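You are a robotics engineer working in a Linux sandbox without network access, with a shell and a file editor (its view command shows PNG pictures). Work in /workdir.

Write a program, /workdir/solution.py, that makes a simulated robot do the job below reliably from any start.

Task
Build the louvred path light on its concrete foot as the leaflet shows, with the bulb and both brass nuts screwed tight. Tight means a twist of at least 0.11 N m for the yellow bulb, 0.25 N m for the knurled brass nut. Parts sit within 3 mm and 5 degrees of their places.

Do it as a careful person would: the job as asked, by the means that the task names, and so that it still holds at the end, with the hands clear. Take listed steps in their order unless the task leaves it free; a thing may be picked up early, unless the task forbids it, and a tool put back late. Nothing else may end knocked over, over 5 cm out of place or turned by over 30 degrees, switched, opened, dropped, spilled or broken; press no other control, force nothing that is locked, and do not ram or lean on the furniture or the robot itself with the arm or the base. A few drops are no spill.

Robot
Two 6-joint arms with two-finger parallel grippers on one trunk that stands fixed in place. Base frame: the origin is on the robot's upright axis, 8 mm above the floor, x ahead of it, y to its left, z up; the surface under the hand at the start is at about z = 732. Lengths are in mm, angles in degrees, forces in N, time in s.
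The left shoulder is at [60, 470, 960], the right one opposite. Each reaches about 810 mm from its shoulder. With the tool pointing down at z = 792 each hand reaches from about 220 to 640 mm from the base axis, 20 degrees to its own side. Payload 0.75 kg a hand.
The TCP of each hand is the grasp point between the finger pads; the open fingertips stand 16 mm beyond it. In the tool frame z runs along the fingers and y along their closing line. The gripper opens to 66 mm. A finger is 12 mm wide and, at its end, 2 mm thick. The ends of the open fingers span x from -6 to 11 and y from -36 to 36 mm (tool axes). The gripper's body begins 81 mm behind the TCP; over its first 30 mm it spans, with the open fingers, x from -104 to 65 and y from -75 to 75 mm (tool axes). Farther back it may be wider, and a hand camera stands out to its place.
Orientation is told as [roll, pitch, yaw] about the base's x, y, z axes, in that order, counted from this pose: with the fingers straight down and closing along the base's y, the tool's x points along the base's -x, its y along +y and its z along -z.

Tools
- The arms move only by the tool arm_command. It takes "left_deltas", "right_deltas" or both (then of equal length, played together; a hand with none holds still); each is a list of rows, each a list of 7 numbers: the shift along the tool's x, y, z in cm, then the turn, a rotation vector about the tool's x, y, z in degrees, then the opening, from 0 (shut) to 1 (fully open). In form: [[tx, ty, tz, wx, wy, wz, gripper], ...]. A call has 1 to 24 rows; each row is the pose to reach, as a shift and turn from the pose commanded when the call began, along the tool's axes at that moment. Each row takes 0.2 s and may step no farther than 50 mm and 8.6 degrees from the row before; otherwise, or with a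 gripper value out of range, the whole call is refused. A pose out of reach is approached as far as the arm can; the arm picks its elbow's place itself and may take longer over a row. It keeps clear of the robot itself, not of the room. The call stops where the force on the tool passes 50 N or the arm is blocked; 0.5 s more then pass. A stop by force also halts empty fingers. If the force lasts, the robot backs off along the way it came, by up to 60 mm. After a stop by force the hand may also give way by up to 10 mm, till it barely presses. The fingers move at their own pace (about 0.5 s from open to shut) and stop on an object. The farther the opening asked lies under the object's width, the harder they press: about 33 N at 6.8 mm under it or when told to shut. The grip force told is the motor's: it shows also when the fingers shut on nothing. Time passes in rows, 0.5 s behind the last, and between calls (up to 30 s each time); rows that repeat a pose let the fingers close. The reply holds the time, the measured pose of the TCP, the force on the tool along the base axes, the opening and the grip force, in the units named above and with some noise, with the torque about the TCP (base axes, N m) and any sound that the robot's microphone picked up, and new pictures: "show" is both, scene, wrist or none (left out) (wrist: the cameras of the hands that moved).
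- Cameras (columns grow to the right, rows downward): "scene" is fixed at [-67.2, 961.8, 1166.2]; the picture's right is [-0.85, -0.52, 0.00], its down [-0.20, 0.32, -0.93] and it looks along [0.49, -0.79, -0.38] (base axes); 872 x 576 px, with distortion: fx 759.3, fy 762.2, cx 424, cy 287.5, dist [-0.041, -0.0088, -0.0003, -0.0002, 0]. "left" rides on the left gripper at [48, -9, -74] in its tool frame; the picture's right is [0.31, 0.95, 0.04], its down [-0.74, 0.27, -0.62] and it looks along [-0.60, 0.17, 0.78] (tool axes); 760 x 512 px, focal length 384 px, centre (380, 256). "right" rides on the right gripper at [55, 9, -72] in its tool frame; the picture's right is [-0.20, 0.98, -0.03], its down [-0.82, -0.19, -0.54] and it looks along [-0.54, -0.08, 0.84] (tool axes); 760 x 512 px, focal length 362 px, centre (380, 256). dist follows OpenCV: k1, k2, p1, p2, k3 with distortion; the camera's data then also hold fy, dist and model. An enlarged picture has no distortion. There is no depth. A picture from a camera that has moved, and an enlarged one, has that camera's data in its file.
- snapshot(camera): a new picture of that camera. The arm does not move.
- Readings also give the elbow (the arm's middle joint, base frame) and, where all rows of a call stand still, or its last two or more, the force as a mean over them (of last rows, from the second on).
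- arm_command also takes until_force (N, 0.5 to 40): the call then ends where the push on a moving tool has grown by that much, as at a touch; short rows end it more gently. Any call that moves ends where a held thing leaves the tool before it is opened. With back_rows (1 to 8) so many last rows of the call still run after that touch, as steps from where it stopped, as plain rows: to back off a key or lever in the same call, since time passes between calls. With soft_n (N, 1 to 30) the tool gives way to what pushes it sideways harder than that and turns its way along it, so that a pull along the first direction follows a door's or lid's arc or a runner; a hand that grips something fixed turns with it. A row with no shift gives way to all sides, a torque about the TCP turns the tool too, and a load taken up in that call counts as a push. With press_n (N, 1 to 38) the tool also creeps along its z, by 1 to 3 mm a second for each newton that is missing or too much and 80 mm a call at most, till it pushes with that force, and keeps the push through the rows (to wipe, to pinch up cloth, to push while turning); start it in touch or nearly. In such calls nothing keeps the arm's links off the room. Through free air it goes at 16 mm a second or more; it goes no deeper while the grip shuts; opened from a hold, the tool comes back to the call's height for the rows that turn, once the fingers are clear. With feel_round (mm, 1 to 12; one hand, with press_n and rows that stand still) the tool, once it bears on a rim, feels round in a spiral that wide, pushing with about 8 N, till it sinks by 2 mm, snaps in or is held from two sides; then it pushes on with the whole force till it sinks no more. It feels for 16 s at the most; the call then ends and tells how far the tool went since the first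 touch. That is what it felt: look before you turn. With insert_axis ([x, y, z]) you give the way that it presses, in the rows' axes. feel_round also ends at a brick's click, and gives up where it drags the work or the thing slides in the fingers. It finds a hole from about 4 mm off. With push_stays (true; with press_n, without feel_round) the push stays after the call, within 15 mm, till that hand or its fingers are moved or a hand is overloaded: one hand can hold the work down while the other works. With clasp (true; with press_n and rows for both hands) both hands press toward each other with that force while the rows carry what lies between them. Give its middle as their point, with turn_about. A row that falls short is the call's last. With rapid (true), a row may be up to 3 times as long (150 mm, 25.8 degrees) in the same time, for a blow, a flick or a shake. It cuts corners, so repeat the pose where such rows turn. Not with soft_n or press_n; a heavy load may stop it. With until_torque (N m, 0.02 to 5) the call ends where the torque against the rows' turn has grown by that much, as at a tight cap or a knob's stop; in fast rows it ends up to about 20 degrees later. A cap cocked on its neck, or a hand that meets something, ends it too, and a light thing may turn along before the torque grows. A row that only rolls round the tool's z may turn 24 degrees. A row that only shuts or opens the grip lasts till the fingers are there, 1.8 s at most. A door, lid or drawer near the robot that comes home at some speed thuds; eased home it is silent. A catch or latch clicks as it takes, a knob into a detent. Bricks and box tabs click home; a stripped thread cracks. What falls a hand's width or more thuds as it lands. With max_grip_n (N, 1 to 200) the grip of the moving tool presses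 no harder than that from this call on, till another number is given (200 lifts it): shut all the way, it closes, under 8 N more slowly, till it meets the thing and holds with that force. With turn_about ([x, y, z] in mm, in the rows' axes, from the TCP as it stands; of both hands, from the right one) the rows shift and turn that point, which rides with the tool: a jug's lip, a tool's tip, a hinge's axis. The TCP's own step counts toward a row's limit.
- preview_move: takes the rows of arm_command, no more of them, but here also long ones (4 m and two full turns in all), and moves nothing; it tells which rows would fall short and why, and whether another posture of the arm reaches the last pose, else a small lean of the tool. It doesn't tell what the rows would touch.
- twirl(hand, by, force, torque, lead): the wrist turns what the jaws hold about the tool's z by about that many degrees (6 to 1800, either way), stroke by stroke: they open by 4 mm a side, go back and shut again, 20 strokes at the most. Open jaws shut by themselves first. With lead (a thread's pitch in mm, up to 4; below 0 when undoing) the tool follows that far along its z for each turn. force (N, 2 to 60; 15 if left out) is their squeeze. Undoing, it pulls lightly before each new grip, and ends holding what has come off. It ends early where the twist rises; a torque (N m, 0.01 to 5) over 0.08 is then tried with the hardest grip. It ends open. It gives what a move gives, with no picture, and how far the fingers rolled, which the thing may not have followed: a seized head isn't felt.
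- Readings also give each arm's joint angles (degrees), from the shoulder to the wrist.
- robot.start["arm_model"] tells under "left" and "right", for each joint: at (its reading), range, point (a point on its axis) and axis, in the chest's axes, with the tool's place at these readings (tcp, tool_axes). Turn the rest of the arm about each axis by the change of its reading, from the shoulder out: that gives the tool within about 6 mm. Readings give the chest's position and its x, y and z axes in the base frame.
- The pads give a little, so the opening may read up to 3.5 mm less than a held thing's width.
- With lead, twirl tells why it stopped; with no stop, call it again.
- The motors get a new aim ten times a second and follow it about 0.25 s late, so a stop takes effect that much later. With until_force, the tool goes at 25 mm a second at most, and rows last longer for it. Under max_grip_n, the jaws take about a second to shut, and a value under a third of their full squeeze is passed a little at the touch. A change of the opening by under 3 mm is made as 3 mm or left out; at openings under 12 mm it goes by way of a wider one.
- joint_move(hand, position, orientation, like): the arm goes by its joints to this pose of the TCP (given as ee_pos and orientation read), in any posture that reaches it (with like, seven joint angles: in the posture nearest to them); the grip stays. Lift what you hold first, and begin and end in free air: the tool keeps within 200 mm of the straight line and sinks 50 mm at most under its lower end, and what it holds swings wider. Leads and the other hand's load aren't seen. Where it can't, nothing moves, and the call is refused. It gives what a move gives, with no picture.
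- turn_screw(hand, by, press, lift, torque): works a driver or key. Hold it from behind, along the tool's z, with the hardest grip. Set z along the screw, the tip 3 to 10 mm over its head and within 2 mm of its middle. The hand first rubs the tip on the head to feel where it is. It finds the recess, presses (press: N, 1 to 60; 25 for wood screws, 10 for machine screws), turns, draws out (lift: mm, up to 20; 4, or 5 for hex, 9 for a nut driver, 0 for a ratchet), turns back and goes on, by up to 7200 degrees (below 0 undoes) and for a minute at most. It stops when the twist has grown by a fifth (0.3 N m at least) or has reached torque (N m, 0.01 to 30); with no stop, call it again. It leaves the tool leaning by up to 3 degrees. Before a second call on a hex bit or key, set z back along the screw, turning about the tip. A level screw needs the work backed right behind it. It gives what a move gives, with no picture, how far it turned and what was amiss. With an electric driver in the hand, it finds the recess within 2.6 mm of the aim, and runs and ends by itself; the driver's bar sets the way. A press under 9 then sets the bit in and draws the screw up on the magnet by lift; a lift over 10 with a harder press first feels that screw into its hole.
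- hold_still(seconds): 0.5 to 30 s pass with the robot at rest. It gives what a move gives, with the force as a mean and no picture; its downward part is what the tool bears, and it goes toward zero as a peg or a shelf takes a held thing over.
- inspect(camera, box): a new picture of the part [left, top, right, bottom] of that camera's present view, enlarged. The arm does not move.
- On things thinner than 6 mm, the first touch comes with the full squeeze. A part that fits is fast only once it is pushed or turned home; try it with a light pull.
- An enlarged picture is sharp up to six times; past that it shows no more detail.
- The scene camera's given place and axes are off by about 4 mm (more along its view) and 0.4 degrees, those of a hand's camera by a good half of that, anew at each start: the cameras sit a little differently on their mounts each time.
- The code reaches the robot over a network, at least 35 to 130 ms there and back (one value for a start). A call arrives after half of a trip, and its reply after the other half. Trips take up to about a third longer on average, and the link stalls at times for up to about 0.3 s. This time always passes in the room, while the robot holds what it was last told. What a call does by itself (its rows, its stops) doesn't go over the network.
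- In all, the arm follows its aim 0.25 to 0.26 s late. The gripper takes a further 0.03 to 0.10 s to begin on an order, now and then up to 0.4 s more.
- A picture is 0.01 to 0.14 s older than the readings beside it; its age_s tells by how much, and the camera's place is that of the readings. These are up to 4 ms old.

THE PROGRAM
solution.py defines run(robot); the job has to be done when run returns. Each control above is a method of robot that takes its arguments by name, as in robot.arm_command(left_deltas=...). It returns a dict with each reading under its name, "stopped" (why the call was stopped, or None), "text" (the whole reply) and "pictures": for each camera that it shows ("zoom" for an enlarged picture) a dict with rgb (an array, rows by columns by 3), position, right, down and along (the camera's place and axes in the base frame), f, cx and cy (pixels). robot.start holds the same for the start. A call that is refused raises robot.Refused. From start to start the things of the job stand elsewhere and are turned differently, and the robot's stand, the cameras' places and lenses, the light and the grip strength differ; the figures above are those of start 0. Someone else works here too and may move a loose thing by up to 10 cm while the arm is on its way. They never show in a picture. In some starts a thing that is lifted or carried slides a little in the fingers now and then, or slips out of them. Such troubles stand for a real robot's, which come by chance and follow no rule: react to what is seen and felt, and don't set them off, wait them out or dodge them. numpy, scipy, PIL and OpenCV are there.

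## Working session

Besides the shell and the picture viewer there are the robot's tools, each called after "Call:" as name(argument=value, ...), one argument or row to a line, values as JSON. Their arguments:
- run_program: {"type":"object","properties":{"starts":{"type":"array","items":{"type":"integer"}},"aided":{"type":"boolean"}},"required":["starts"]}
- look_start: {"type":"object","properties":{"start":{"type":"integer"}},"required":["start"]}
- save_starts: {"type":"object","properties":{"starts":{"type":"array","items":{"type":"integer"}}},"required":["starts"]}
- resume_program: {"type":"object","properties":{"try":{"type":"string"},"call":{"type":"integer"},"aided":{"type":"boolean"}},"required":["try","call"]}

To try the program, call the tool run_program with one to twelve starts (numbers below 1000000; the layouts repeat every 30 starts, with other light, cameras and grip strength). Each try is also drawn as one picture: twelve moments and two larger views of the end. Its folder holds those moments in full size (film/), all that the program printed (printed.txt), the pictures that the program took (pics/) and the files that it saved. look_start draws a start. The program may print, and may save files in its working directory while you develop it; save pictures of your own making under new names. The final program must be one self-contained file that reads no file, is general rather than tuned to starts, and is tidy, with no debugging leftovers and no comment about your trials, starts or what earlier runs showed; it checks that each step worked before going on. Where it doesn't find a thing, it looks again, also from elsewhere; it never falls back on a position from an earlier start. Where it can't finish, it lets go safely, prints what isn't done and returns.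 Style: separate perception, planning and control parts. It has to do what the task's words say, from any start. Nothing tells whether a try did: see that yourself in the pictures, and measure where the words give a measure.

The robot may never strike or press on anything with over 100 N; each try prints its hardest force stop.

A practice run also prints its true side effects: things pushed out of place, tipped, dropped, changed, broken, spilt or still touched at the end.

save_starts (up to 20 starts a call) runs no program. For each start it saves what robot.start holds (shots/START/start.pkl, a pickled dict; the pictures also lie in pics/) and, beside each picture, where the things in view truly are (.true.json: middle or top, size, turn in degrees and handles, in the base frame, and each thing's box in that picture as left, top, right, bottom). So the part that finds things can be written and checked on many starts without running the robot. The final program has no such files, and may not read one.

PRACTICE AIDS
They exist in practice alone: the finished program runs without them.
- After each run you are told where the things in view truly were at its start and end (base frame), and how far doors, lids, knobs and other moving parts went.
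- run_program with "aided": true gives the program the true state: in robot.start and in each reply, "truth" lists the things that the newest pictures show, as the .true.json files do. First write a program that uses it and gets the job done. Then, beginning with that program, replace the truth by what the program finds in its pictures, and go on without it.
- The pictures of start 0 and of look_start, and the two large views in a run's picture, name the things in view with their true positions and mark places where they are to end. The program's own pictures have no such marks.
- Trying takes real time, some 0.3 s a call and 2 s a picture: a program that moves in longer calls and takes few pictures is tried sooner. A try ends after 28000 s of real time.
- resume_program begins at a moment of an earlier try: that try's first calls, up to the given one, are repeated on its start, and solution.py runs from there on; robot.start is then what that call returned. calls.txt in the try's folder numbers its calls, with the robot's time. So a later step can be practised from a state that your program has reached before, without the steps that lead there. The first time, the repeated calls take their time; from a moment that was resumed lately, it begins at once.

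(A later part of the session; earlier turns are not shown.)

Call:
run_program(
  starts=[10674,7899,22332,8607,15250,10058,24963,16255,29122,10327],
)

```text
start 10674: the program ran to its end; ended at 1649 s after 1451 calls; force stops 0; side effects: none; picture: runs/071_start10674/film.png
truly, at the start (base frame, mm): concrete lamp foot middle [609.0, -66.0, 820.0], turned -75.0 degrees; tinted lamp jar middle [606.0, 70.0, 795.0], turned 79.0 degrees; white spacer tube middle [332.0, 147.0, 766.0], turned -77.0 degrees; white spacer tube middle [311.0, -122.0, 755.0], turned 157.0 degrees; green louvre ring middle [340.0, 291.0, 760.0], turned 61.0 degrees; white spacer tube middle [352.0, -174.0, 766.0], turned -24.0 degrees; white spacer tube middle [509.0, 187.0, 766.0], turned -26.0 degrees; green louvre ring middle [596.0, 297.0, 760.0], turned 119.0 degrees; white spacer tube middle [490.0, 53.0, 766.0], turned -166.0 degrees; white spacer tube middle [325.0, 117.0, 766.0], turned 145.0 degrees; black lamp hood middle [563.0, -261.0, 774.0], turned 32.0 degrees; yellow bulb middle [310.0, -19.0, 758.0], turned -129.0 degrees; knurled brass nut middle [335.0, -225.0, 759.0], turned 160.0 degrees; knurled brass nut middle [429.0, -222.0, 759.0], turned -106.0 degrees; path light board middle [467.0, 35.0, 752.0], turned -88.0 degrees
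truly, at the end (base frame, mm): concrete lamp foot middle [416.0, 191.0, 820.0], turned -33.0 degrees; green louvre ring middle [416.0, 190.0, 811.0], turned -32.0 degrees; white spacer tube middle [452.0, 167.0, 833.0], turned 76.0 degrees; green louvre ring middle [416.0, 190.0, 842.0], turned 147.0 degrees; black lamp hood middle [415.0, 191.0, 886.0], turned 147.0 degrees; knurled brass nut middle [452.0, 168.0, 888.0], turned 159.0 degrees; knurled brass nut middle [380.0, 214.0, 888.0], turned -76.0 degrees; black lamp holder middle [543.0, 571.0, 769.0], turned -115.0 degrees; amber bulb middle [615.0, 538.0, 771.0], turned -115.0 degrees; black lamp holder middle [572.0, 632.0, 769.0], turned -115.0 degrees; four-hole block middle [591.0, 586.0, 750.0], turned -115.0 degrees; amber bulb middle [643.0, 599.0, 771.0], turned -115.0 degrees
The path light is built; the bulb and both nuts are tight.

start 7899: the program ran to its end; ended at 1380 s after 1329 calls; force stops 0; side effects: none; picture: runs/071_start7899/film.png
truly, at the start (base frame, mm): concrete lamp foot middle [417.0, 245.0, 814.0], turned -71.0 degrees; tinted lamp jar middle [410.0, 367.0, 788.0], turned 104.0 degrees; white spacer tube middle [367.0, 60.0, 758.0], turned 3.0 degrees; white spacer tube middle [277.0, 55.0, 747.0], turned 90.0 degrees; green louvre ring middle [263.0, 440.0, 753.0], turned 88.0 degrees; white spacer tube middle [443.0, -121.0, 747.0], turned 136.0 degrees; white spacer tube middle [547.0, 153.0, 758.0], turned -43.0 degrees; green louvre ring middle [527.0, 444.0, 753.0], turned 170.0 degrees; white spacer tube middle [544.0, 272.0, 758.0], turned 78.0 degrees; white spacer tube middle [381.0, -136.0, 740.0], turned 6.0 degrees; black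 lamp hood middle [560.0, 9.0, 767.0], turned -126.0 degrees; yellow bulb middle [288.0, 247.0, 761.0], turned 113.0 degrees; knurled brass nut middle [261.0, 166.0, 740.0], turned -164.0 degrees; knurled brass nut middle [399.0, -24.0, 752.0], turned 135.0 degrees; path light board middle [417.0, 233.0, 745.0], turned -82.0 degrees
truly, at the end (base frame, mm): concrete lamp foot middle [395.0, 250.0, 814.0], turned -81.0 degrees; white spacer tube middle [389.0, 292.0, 828.0], turned -42.0 degrees; green louvre ring middle [395.0, 250.0, 836.0], turned 98.0 degrees; white spacer tube middle [388.0, 293.0, 859.0], turned 90.0 degrees; green louvre ring middle [395.0, 250.0, 805.0], turned 98.0 degrees; white spacer tube middle [389.0, 293.0, 796.0], turned 19.0 degrees; black lamp hood middle [394.0, 250.0, 881.0], turned -81.0 degrees; knurled brass nut middle [389.0, 293.0, 883.0], turned 135.0 degrees; knurled brass nut middle [402.0, 207.0, 883.0], turned 84.0 degrees; path light board middle [415.0, 233.0, 745.0], turned -82.0 degrees; black lamp holder middle [457.0, 764.0, 761.0], turned -101.0 degrees; amber bulb middle [536.0, 749.0, 764.0], turned -101.0 degrees
The path light is built; the bulb and both nuts are tight.

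start 22332: the program ran to its end; ended at 1667 s after 1681 calls; force stops 0; side effects: none; picture: runs/071_start22332/film.png
truly, at the start (base frame, mm): concrete lamp foot middle [599.0, 106.0, 817.0], turned 78.0 degrees; tinted lamp jar middle [476.0, 231.0, 793.0], turned 97.0 degrees; white spacer tube middle [272.0, -97.0, 753.0], turned -17.0 degrees; white spacer tube middle [369.0, 297.0, 764.0], turned 13.0 degrees; green louvre ring middle [326.0, 466.0, 759.0], turned -97.0 degrees; white spacer tube middle [418.0, -42.0, 764.0], turned -93.0 degrees; white spacer tube middle [444.0, 124.0, 764.0], turned -81.0 degrees; green louvre ring middle [547.0, 387.0, 759.0], turned 18.0 degrees; white spacer tube middle [500.0, 143.0, 764.0], turned -36.0 degrees; white spacer tube middle [270.0, -18.0, 753.0], turned 144.0 degrees; black lamp hood middle [512.0, -84.0, 773.0], turned 103.0 degrees; yellow bulb middle [300.0, 183.0, 767.0], turned 100.0 degrees; knurled brass nut middle [315.0, 129.0, 758.0], turned -17.0 degrees; knurled brass nut middle [384.0, -74.0, 758.0], turned -41.0 degrees; path light board middle [436.0, 181.0, 751.0], turned -88.0 degrees; black lamp holder middle [533.0, 667.0, 767.0], turned -94.0 degrees
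truly, at the end (base frame, mm): concrete lamp foot middle [419.0, 237.0, 819.0], turned 59.0 degrees; white spacer tube middle [397.0, 200.0, 802.0], turned 156.0 degrees; green louvre ring middle [419.0, 238.0, 841.0], turned -120.0 degrees; green louvre ring middle [419.0, 236.0, 810.0], turned 59.0 degrees; white spacer tube middle [397.0, 201.0, 833.0], turned 38.0 degrees; white spacer tube middle [396.0, 200.0, 863.0], turned 130.0 degrees; black lamp hood middle [418.0, 237.0, 886.0], turned 60.0 degrees; knurled brass nut middle [396.0, 200.0, 888.0], turned -50.0 degrees; knurled brass nut middle [441.0, 274.0, 888.0], turned -25.0 degrees; black lamp holder middle [533.0, 667.0, 767.0], turned -94.0 degrees; amber bulb middle [612.0, 662.0, 770.0], turned -94.0 degrees; black lamp holder middle [537.0, 735.0, 767.0], turned -94.0 degrees; four-hole block middle [572.0, 699.0, 748.0], turned -94.0 degrees; path light board middle [434.0, 182.0, 751.0], turned -88.0 degrees; amber bulb middle [616.0, 730.0, 770.0], turned -94.0 degrees
The path light is built; the bulb and both nuts are tight.

start 8607: the program ran to its end; ended at 1607 s after 1415 calls; force stops 0; side effects: none; picture: runs/071_start8607/film.png
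truly, at the start (base frame, mm): concrete lamp foot middle [450.0, 86.0, 830.0], turned -81.0 degrees; tinted lamp jar middle [564.0, 62.0, 804.0], turned 92.0 degrees; white spacer tube middle [335.0, -223.0, 775.0], turned -108.0 degrees; white spacer tube middle [315.0, -148.0, 775.0], turned -112.0 degrees; green louvre ring middle [322.0, 390.0, 766.0], turned -88.0 degrees; white spacer tube middle [457.0, -269.0, 763.0], turned -65.0 degrees; white spacer tube middle [333.0, 146.0, 775.0], turned -74.0 degrees; green louvre ring middle [556.0, 358.0, 769.0], turned 70.0 degrees; white spacer tube middle [482.0, 174.0, 775.0], turned 158.0 degrees; white spacer tube middle [335.0, -6.0, 775.0], turned -114.0 degrees; black lamp hood middle [555.0, -68.0, 783.0], turned -4.0 degrees; yellow bulb middle [353.0, 246.0, 777.0], turned -110.0 degrees; knurled brass nut middle [465.0, -229.0, 768.0], turned 15.0 degrees; knurled brass nut middle [401.0, -208.0, 768.0], turned 55.0 degrees; path light board middle [445.0, 85.0, 761.0], turned -90.0 degrees
truly, at the end (base frame, mm): concrete lamp foot middle [391.0, 122.0, 830.0], turned -90.0 degrees; white spacer tube middle [390.0, 166.0, 874.0], turned 120.0 degrees; green louvre ring middle [391.0, 121.0, 821.0], turned 90.0 degrees; white spacer tube middle [391.0, 164.0, 812.0], turned -149.0 degrees; green louvre ring middle [391.0, 122.0, 852.0], turned 89.0 degrees; white spacer tube middle [391.0, 164.0, 843.0], turned -131.0 degrees; black lamp hood middle [390.0, 122.0, 897.0], turned 90.0 degrees; knurled brass nut middle [390.0, 78.0, 899.0], turned 53.0 degrees; knurled brass nut middle [391.0, 165.0, 899.0], turned 95.0 degrees; black lamp holder middle [606.0, 605.0, 777.0], turned -123.0 degrees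; amber bulb middle [673.0, 561.0, 780.0], turned -123.0 degrees; four-hole block middle [656.0, 613.0, 759.0], turned -123.0 degrees; amber bulb middle [711.0, 618.0, 780.0], turned -123.0 degrees
The path light is built; the bulb and both nuts are tight.

start 15250: the program ran to its end; ended at 1394 s after 1331 calls; force stops 0; side effects: none; picture: runs/071_start15250/film.png
truly, at the start (base frame, mm): concrete lamp foot middle [481.0, 217.0, 812.0], turned -105.0 degrees; tinted lamp jar middle [491.0, 336.0, 787.0], turned 59.0 degrees; white spacer tube middle [568.0, 302.0, 758.0], turned -20.0 degrees; white spacer tube middle [404.0, 0.0, 758.0], turned -61.0 degrees; green louvre ring middle [337.0, 533.0, 748.0], turned -161.0 degrees; white spacer tube middle [395.0, -33.0, 758.0], turned -146.0 degrees; white spacer tube middle [312.0, -56.0, 747.0], turned 35.0 degrees; green louvre ring middle [603.0, 438.0, 752.0], turned 98.0 degrees; white spacer tube middle [371.0, -17.0, 758.0], turned -87.0 degrees; white spacer tube middle [346.0, -139.0, 747.0], turned -163.0 degrees; black lamp hood middle [566.0, -3.0, 766.0], turned 13.0 degrees; yellow bulb middle [333.0, 319.0, 760.0], turned -167.0 degrees; knurled brass nut middle [541.0, -116.0, 751.0], turned -148.0 degrees; knurled brass nut middle [435.0, -91.0, 751.0], turned 159.0 degrees; path light board middle [471.0, 200.0, 744.0], turned -88.0 degrees
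truly, at the end (base frame, mm): concrete lamp foot middle [461.0, 235.0, 812.0], turned -123.0 degrees; tinted lamp jar middle [461.0, 235.0, 824.0], turned -3.0 degrees; white spacer tube middle [439.0, 200.0, 795.0], turned 49.0 degrees; green louvre ring middle [461.0, 235.0, 834.0], turned 57.0 degrees; green louvre ring middle [461.0, 235.0, 803.0], turned 56.0 degrees; black lamp hood middle [462.0, 235.0, 878.0], turned 57.0 degrees; knurled brass nut middle [484.0, 271.0, 880.0], turned 87.0 degrees; knurled brass nut middle [438.0, 200.0, 880.0], turned -23.0 degrees; black lamp holder middle [620.0, 661.0, 761.0], turned -40.0 degrees; path light board middle [470.0, 200.0, 744.0], turned -88.0 degrees
The path light is built; the bulb and both nuts are tight.

start 10058: the program ran to its end; ended at 1600 s after 1520 calls; force stops 0; side effects: none; picture: runs/071_start10058/film.png
truly, at the start (base frame, mm): concrete lamp foot middle [450.0, 107.0, 817.0], turned -97.0 degrees; tinted lamp jar middle [568.0, 237.0, 790.0], turned 146.0 degrees; white spacer tube middle [295.0, 89.0, 760.0], turned -80.0 degrees; white spacer tube middle [546.0, 9.0, 760.0], turned -34.0 degrees; green louvre ring middle [322.0, 325.0, 754.0], turned -16.0 degrees; white spacer tube middle [326.0, -138.0, 760.0], turned 129.0 degrees; white spacer tube middle [324.0, -209.0, 760.0], turned 159.0 degrees; green louvre ring middle [580.0, 385.0, 751.0], turned -131.0 degrees; white spacer tube middle [563.0, 46.0, 760.0], turned -69.0 degrees; white spacer tube middle [348.0, -73.0, 760.0], turned 145.0 degrees; black lamp hood middle [490.0, -104.0, 769.0], turned -96.0 degrees; yellow bulb middle [558.0, 103.0, 760.0], turned 137.0 degrees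; knurled brass nut middle [325.0, -271.0, 742.0], turned 28.0 degrees; knurled brass nut middle [421.0, -178.0, 753.0], turned 99.0 degrees; path light board middle [427.0, 89.0, 746.0], turned -87.0 degrees
truly, at the end (base frame, mm): concrete lamp foot middle [396.0, 185.0, 817.0], turned -101.0 degrees; tinted lamp jar middle [396.0, 185.0, 829.0], turned 120.0 degrees; white spacer tube middle [388.0, 142.0, 799.0], turned -168.0 degrees; white spacer tube middle [388.0, 142.0, 831.0], turned 70.0 degrees; green louvre ring middle [396.0, 184.0, 808.0], turned -100.0 degrees; white spacer tube middle [388.0, 141.0, 863.0], turned 85.0 degrees; green louvre ring middle [397.0, 186.0, 839.0], turned -101.0 degrees; black lamp hood middle [397.0, 185.0, 886.0], turned -101.0 degrees; knurled brass nut middle [404.0, 229.0, 888.0], turned 30.0 degrees; knurled brass nut middle [387.0, 141.0, 888.0], turned -62.0 degrees; black lamp holder middle [515.0, 613.0, 763.0], turned -115.0 degrees; amber bulb middle [590.0, 578.0, 766.0], turned -115.0 degrees; black lamp holder middle [545.0, 676.0, 763.0], turned -115.0 degrees; four-hole block middle [565.0, 628.0, 744.0], turned -115.0 degrees; amber bulb middle [619.0, 641.0, 766.0], turned -115.0 degrees
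The path light is built; the bulb and both nuts are tight.

start 24963: the program ran to its end; ended at 1528 s after 1323 calls; force stops 0; side effects: none; picture: runs/071_start24963/film.png
truly, at the start (base frame, mm): concrete lamp foot middle [473.0, 41.0, 823.0], turned -109.0 degrees; tinted lamp jar middle [388.0, 185.0, 798.0], turned -16.0 degrees; white spacer tube middle [435.0, -324.0, 758.0], turned -7.0 degrees; white spacer tube middle [593.0, 36.0, 769.0], turned 124.0 degrees; green louvre ring middle [404.0, 366.0, 759.0], turned -51.0 degrees; white spacer tube middle [249.0, -254.0, 751.0], turned -93.0 degrees; white spacer tube middle [359.0, 106.0, 769.0], turned -44.0 degrees; green louvre ring middle [666.0, 307.0, 759.0], turned 80.0 degrees; white spacer tube middle [327.0, 163.0, 758.0], turned -154.0 degrees; white spacer tube middle [343.0, -33.0, 769.0], turned -83.0 degrees; black lamp hood middle [492.0, -191.0, 777.0], turned 133.0 degrees; yellow bulb middle [345.0, 13.0, 772.0], turned 70.0 degrees; knurled brass nut middle [284.0, -102.0, 751.0], turned 155.0 degrees; knurled brass nut middle [373.0, -234.0, 762.0], turned -112.0 degrees; path light board middle [469.0, 19.0, 755.0], turned -100.0 degrees
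truly, at the end (base frame, mm): concrete lamp foot middle [495.0, 232.0, 823.0], turned -120.0 degrees; white spacer tube middle [517.0, 269.0, 867.0], turned -71.0 degrees; green louvre ring middle [496.0, 232.0, 814.0], turned -119.0 degrees; green louvre ring middle [496.0, 232.0, 845.0], turned 60.0 degrees; white spacer tube middle [517.0, 269.0, 836.0], turned -86.0 degrees; black lamp hood middle [496.0, 232.0, 889.0], turned -120.0 degrees; yellow bulb middle [495.0, 232.0, 827.0], turned 114.0 degrees; knurled brass nut middle [474.0, 195.0, 891.0], turned 117.0 degrees; knurled brass nut middle [517.0, 269.0, 891.0], turned -176.0 degrees; black lamp holder middle [673.0, 536.0, 772.0], turned -63.0 degrees; black lamp holder middle [703.0, 477.0, 772.0], turned -63.0 degrees; four-hole block middle [721.0, 523.0, 753.0], turned -63.0 degrees
The path light is built; the bulb and both nuts are tight.

start 16255: the program ran to its end; ended at 858 s after 270 calls; force stops 0; side effects: pl bulb on the floor; picture: runs/071_start16255/film.png
truly, at the start (base frame, mm): concrete lamp foot middle [520.0, 172.0, 823.0], turned -88.0 degrees; tinted lamp jar middle [614.0, 236.0, 798.0], turned -26.0 degrees; white spacer tube middle [466.0, -143.0, 759.0], turned 108.0 degrees; white spacer tube middle [555.0, 276.0, 770.0], turned 164.0 degrees; green louvre ring middle [414.0, 419.0, 764.0], turned 106.0 degrees; white spacer tube middle [425.0, -22.0, 770.0], turned 4.0 degrees; white spacer tube middle [356.0, -68.0, 770.0], turned -161.0 degrees; green louvre ring middle [650.0, 484.0, 760.0], turned -68.0 degrees; white spacer tube middle [360.0, 14.0, 770.0], turned -157.0 degrees; white spacer tube middle [375.0, 156.0, 770.0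], turned 97.0 degrees; black lamp hood middle [564.0, -21.0, 778.0], turned -54.0 degrees; yellow bulb middle [352.0, 234.0, 772.0], turned 96.0 degrees; knurled brass nut middle [381.0, -144.0, 752.0], turned -25.0 degrees; knurled brass nut middle [430.0, -58.0, 763.0], turned 170.0 degrees; path light board middle [486.0, 190.0, 756.0], turned -93.0 degrees
truly, at the end (base frame, mm): concrete lamp foot middle [457.0, 250.0, 823.0], turned -86.0 degrees; tinted lamp jar middle [614.0, 236.0, 798.0], turned -26.0 degrees; white spacer tube middle [466.0, -143.0, 759.0], turned 108.0 degrees; white spacer tube middle [555.0, 276.0, 770.0], turned 164.0 degrees; green louvre ring middle [414.0, 419.0, 764.0], turned 106.0 degrees; white spacer tube middle [425.0, -22.0, 770.0], turned 4.0 degrees; white spacer tube middle [356.0, -68.0, 770.0], turned -161.0 degrees; green louvre ring middle [650.0, 484.0, 760.0], turned -68.0 degrees; white spacer tube middle [360.0, 14.0, 770.0], turned -157.0 degrees; white spacer tube middle [375.0, 156.0, 770.0], turned 97.0 degrees; black lamp hood middle [564.0, -21.0, 778.0], turned -54.0 degrees; knurled brass nut middle [381.0, -144.0, 752.0], turned -25.0 degrees; knurled brass nut middle [430.0, -58.0, 763.0], turned 170.0 degrees; path light board middle [486.0, 190.0, 756.0], turned -93.0 degrees
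Stopped because no bulb is to be seen. Not done: bulb, jar, tube, tube, ring, tube, tube, ring, tube, tube, hood, nut, nut.

start 29122: the program ran to its end; ended at 2226 s after 1939 calls; force stops 0; side effects: none; picture: runs/071_start29122/film.png
truly, at the start (base frame, mm): concrete lamp foot middle [420.0, 106.0, 815.0], turned -82.0 degrees; tinted lamp jar middle [530.0, 128.0, 789.0], turned 85.0 degrees; white spacer tube middle [597.0, 50.0, 741.0], turned -97.0 degrees; white spacer tube middle [458.0, 189.0, 760.0], turned 8.0 degrees; green louvre ring middle [312.0, 331.0, 754.0], turned 10.0 degrees; white spacer tube middle [303.0, 56.0, 760.0], turned -56.0 degrees; white spacer tube middle [477.0, -220.0, 760.0], turned -155.0 degrees; green louvre ring middle [535.0, 346.0, 754.0], turned -10.0 degrees; white spacer tube middle [303.0, 102.0, 760.0], turned -65.0 degrees; white spacer tube middle [384.0, -257.0, 748.0], turned 68.0 degrees; black lamp hood middle [551.0, -85.0, 768.0], turned 50.0 degrees; yellow bulb middle [284.0, 159.0, 763.0], turned -122.0 degrees; knurled brass nut middle [414.0, -150.0, 753.0], turned -178.0 degrees; knurled brass nut middle [416.0, -212.0, 753.0], turned -157.0 degrees; path light board middle [417.0, 91.0, 746.0], turned -84.0 degrees
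truly, at the end (base frame, mm): concrete lamp foot middle [424.0, 239.0, 815.0], turned -88.0 degrees; white spacer tube middle [426.0, 195.0, 829.0], turned 83.0 degrees; green louvre ring middle [424.0, 239.0, 838.0], turned 91.0 degrees; green louvre ring middle [424.0, 238.0, 806.0], turned -88.0 degrees; white spacer tube middle [425.0, 195.0, 798.0], turned -116.0 degrees; white spacer tube middle [426.0, 194.0, 861.0], turned 4.0 degrees; black lamp hood middle [424.0, 238.0, 884.0], turned 93.0 degrees; knurled brass nut middle [423.0, 282.0, 886.0], turned 10.0 degrees; knurled brass nut middle [425.0, 195.0, 886.0], turned 45.0 degrees; black lamp holder middle [484.0, 642.0, 763.0], turned -70.0 degrees; black lamp holder middle [461.0, 706.0, 763.0], turned -70.0 degrees; amber bulb middle [561.0, 670.0, 765.0], turned -70.0 degrees; four-hole block middle [508.0, 687.0, 743.0], turned -70.0 degrees; amber bulb middle [537.0, 734.0, 765.0], turned -70.0 degrees
The path light is built; the bulb and both nuts are tight.

start 10327: the program ran to its end; ended at 1462 s after 1324 calls; force stops 0; side effects: none; picture: runs/071_start10327/film.png
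truly, at the start (base frame, mm): concrete lamp foot middle [540.0, 142.0, 815.0], turned -85.0 degrees; tinted lamp jar middle [399.0, 71.0, 789.0], turned -133.0 degrees; white spacer tube middle [462.0, -56.0, 758.0], turned -174.0 degrees; white spacer tube middle [390.0, 258.0, 758.0], turned -56.0 degrees; green louvre ring middle [359.0, 410.0, 752.0], turned -47.0 degrees; white spacer tube middle [345.0, 173.0, 739.0], turned 127.0 degrees; white spacer tube middle [633.0, 123.0, 758.0], turned -29.0 degrees; green louvre ring middle [571.0, 437.0, 752.0], turned -133.0 degrees; white spacer tube middle [470.0, -125.0, 758.0], turned 1.0 degrees; white spacer tube middle [414.0, -91.0, 758.0], turned 147.0 degrees; black lamp hood middle [643.0, -100.0, 767.0], turned 52.0 degrees; yellow bulb middle [390.0, 138.0, 758.0], turned 13.0 degrees; knurled brass nut middle [386.0, -43.0, 744.0], turned -51.0 degrees; knurled brass nut middle [530.0, -117.0, 751.0], turned 34.0 degrees; path light board middle [522.0, 149.0, 744.0], turned -81.0 degrees
truly, at the end (base frame, mm): concrete lamp foot middle [498.0, 299.0, 815.0], turned -90.0 degrees; white spacer tube middle [498.0, 344.0, 830.0], turned 148.0 degrees; green louvre ring middle [498.0, 298.0, 838.0], turned -90.0 degrees; white spacer tube middle [497.0, 344.0, 797.0], turned -114.0 degrees; white spacer tube middle [498.0, 254.0, 830.0], turned 67.0 degrees; green louvre ring middle [498.0, 298.0, 806.0], turned -91.0 degrees; white spacer tube middle [498.0, 344.0, 862.0], turned -59.0 degrees; black lamp hood middle [498.0, 298.0, 885.0], turned 90.0 degrees; knurled brass nut middle [497.0, 254.0, 887.0], turned 58.0 degrees; knurled brass nut middle [498.0, 344.0, 887.0], turned 67.0 degrees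; black lamp holder middle [608.0, 723.0, 761.0], turned -116.0 degrees
The path light is built; the bulb and both nuts are tight.
```

```bash
cd /workdir && cmp solution.py runs/071_start10327/solution.py && echo "solution.py is the build that ran"; grep -niE "start ?[0-9]|trial run|debug|pickle|truth" solution.py; grep -n "^import\|^from\|print(" solution.py; python3 - <<'EOF'
import cv2,glob,numpy as np
ims=[]
for d in sorted(glob.glob('/workdir/runs/071_*')):
    i=cv2.resize(cv2.imread(d+'/film.png')[600:1000,0:640],(480,300),interpolation=cv2.INTER_AREA); cv2.putText(i,d.split('start')[1],(16,22),0,.7,(0,0,255),2); ims.append(i)
ims+=[ims[0]*0]*2
cv2.imwrite('/workdir/dev/ends_071.png',np.vstack([np.hstack(ims[k:k+3]) for k in range(0,12,3)]))
EOF
```

```text
solution.py is the build that ran
6:import itertools
7:from collections import namedtuple
8:from dataclasses import dataclass, field, replace
9:from functools import cached_property
11:import cv2
12:import numpy as np
13:from scipy import ndimage
14:from scipy.spatial import ConvexHull, cKDTree
15:from scipy.spatial.transform import Rotation
2659:                print(f"The {arm.hand} hand stays where it is: {trouble}.")
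2666:        print("The path light is built; the bulb and both nuts are tight.")
2668:        print(f"Stopped because {trouble}. Not done: {', '.join(seat.shape.name for seat in job.to_do)}.")
```

View /workdir/dev/ends_071.png

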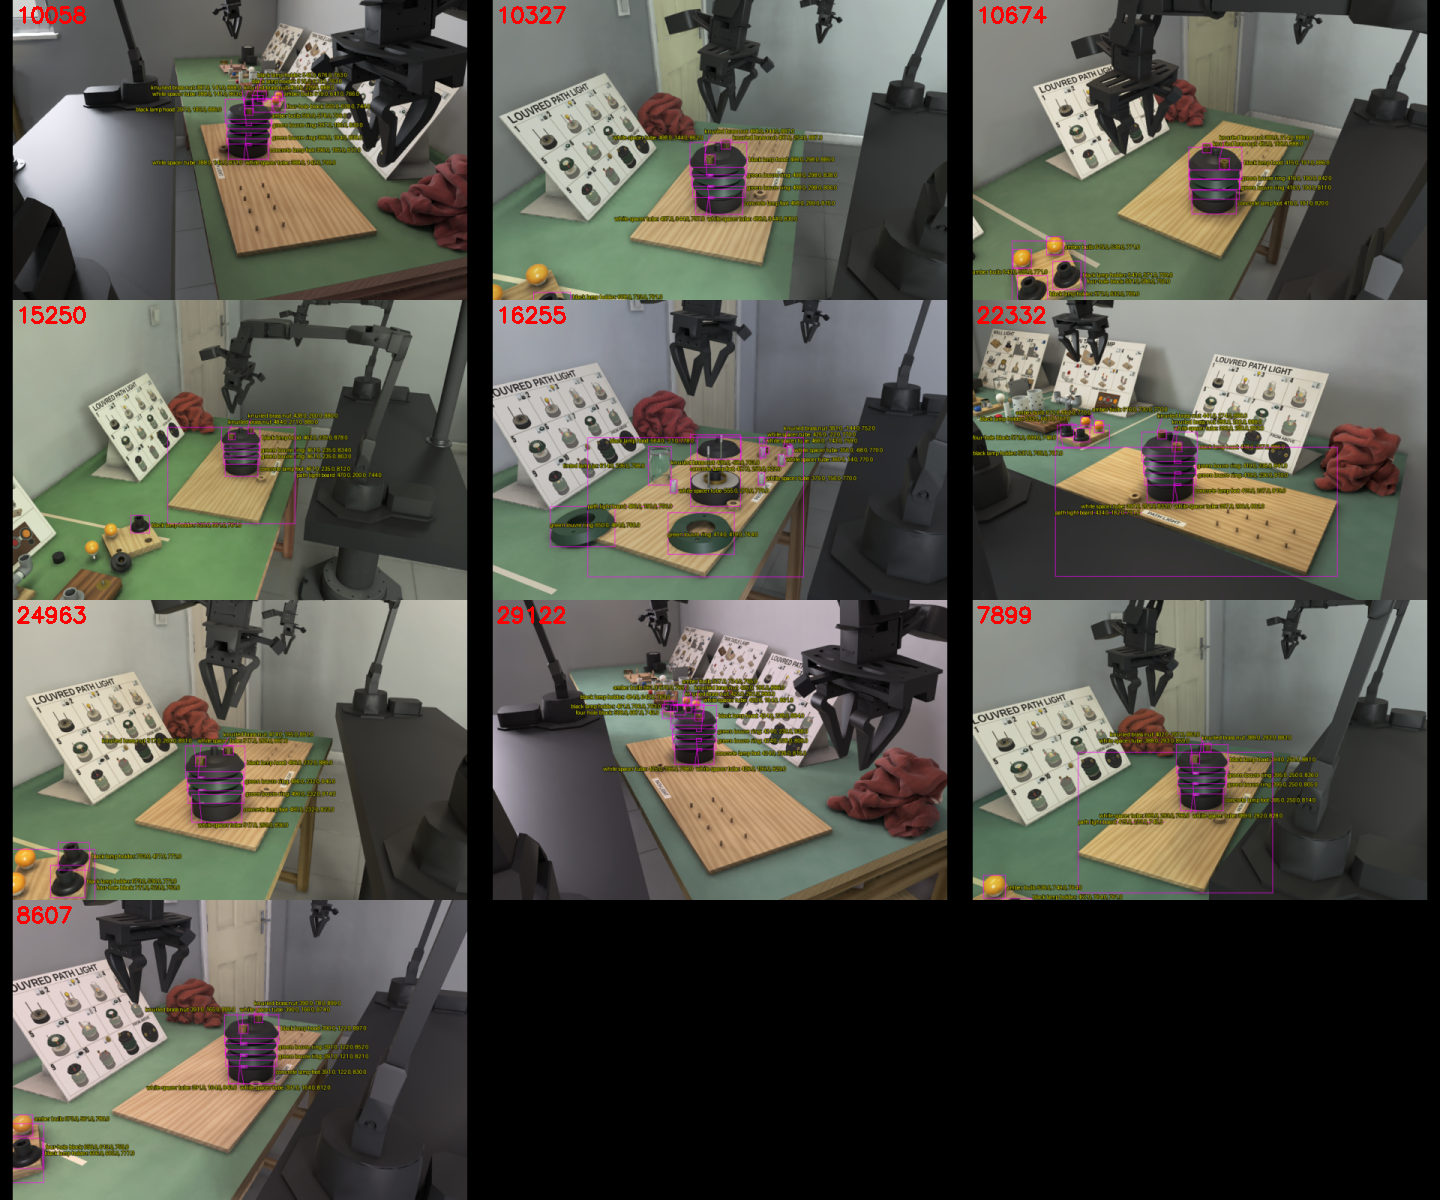

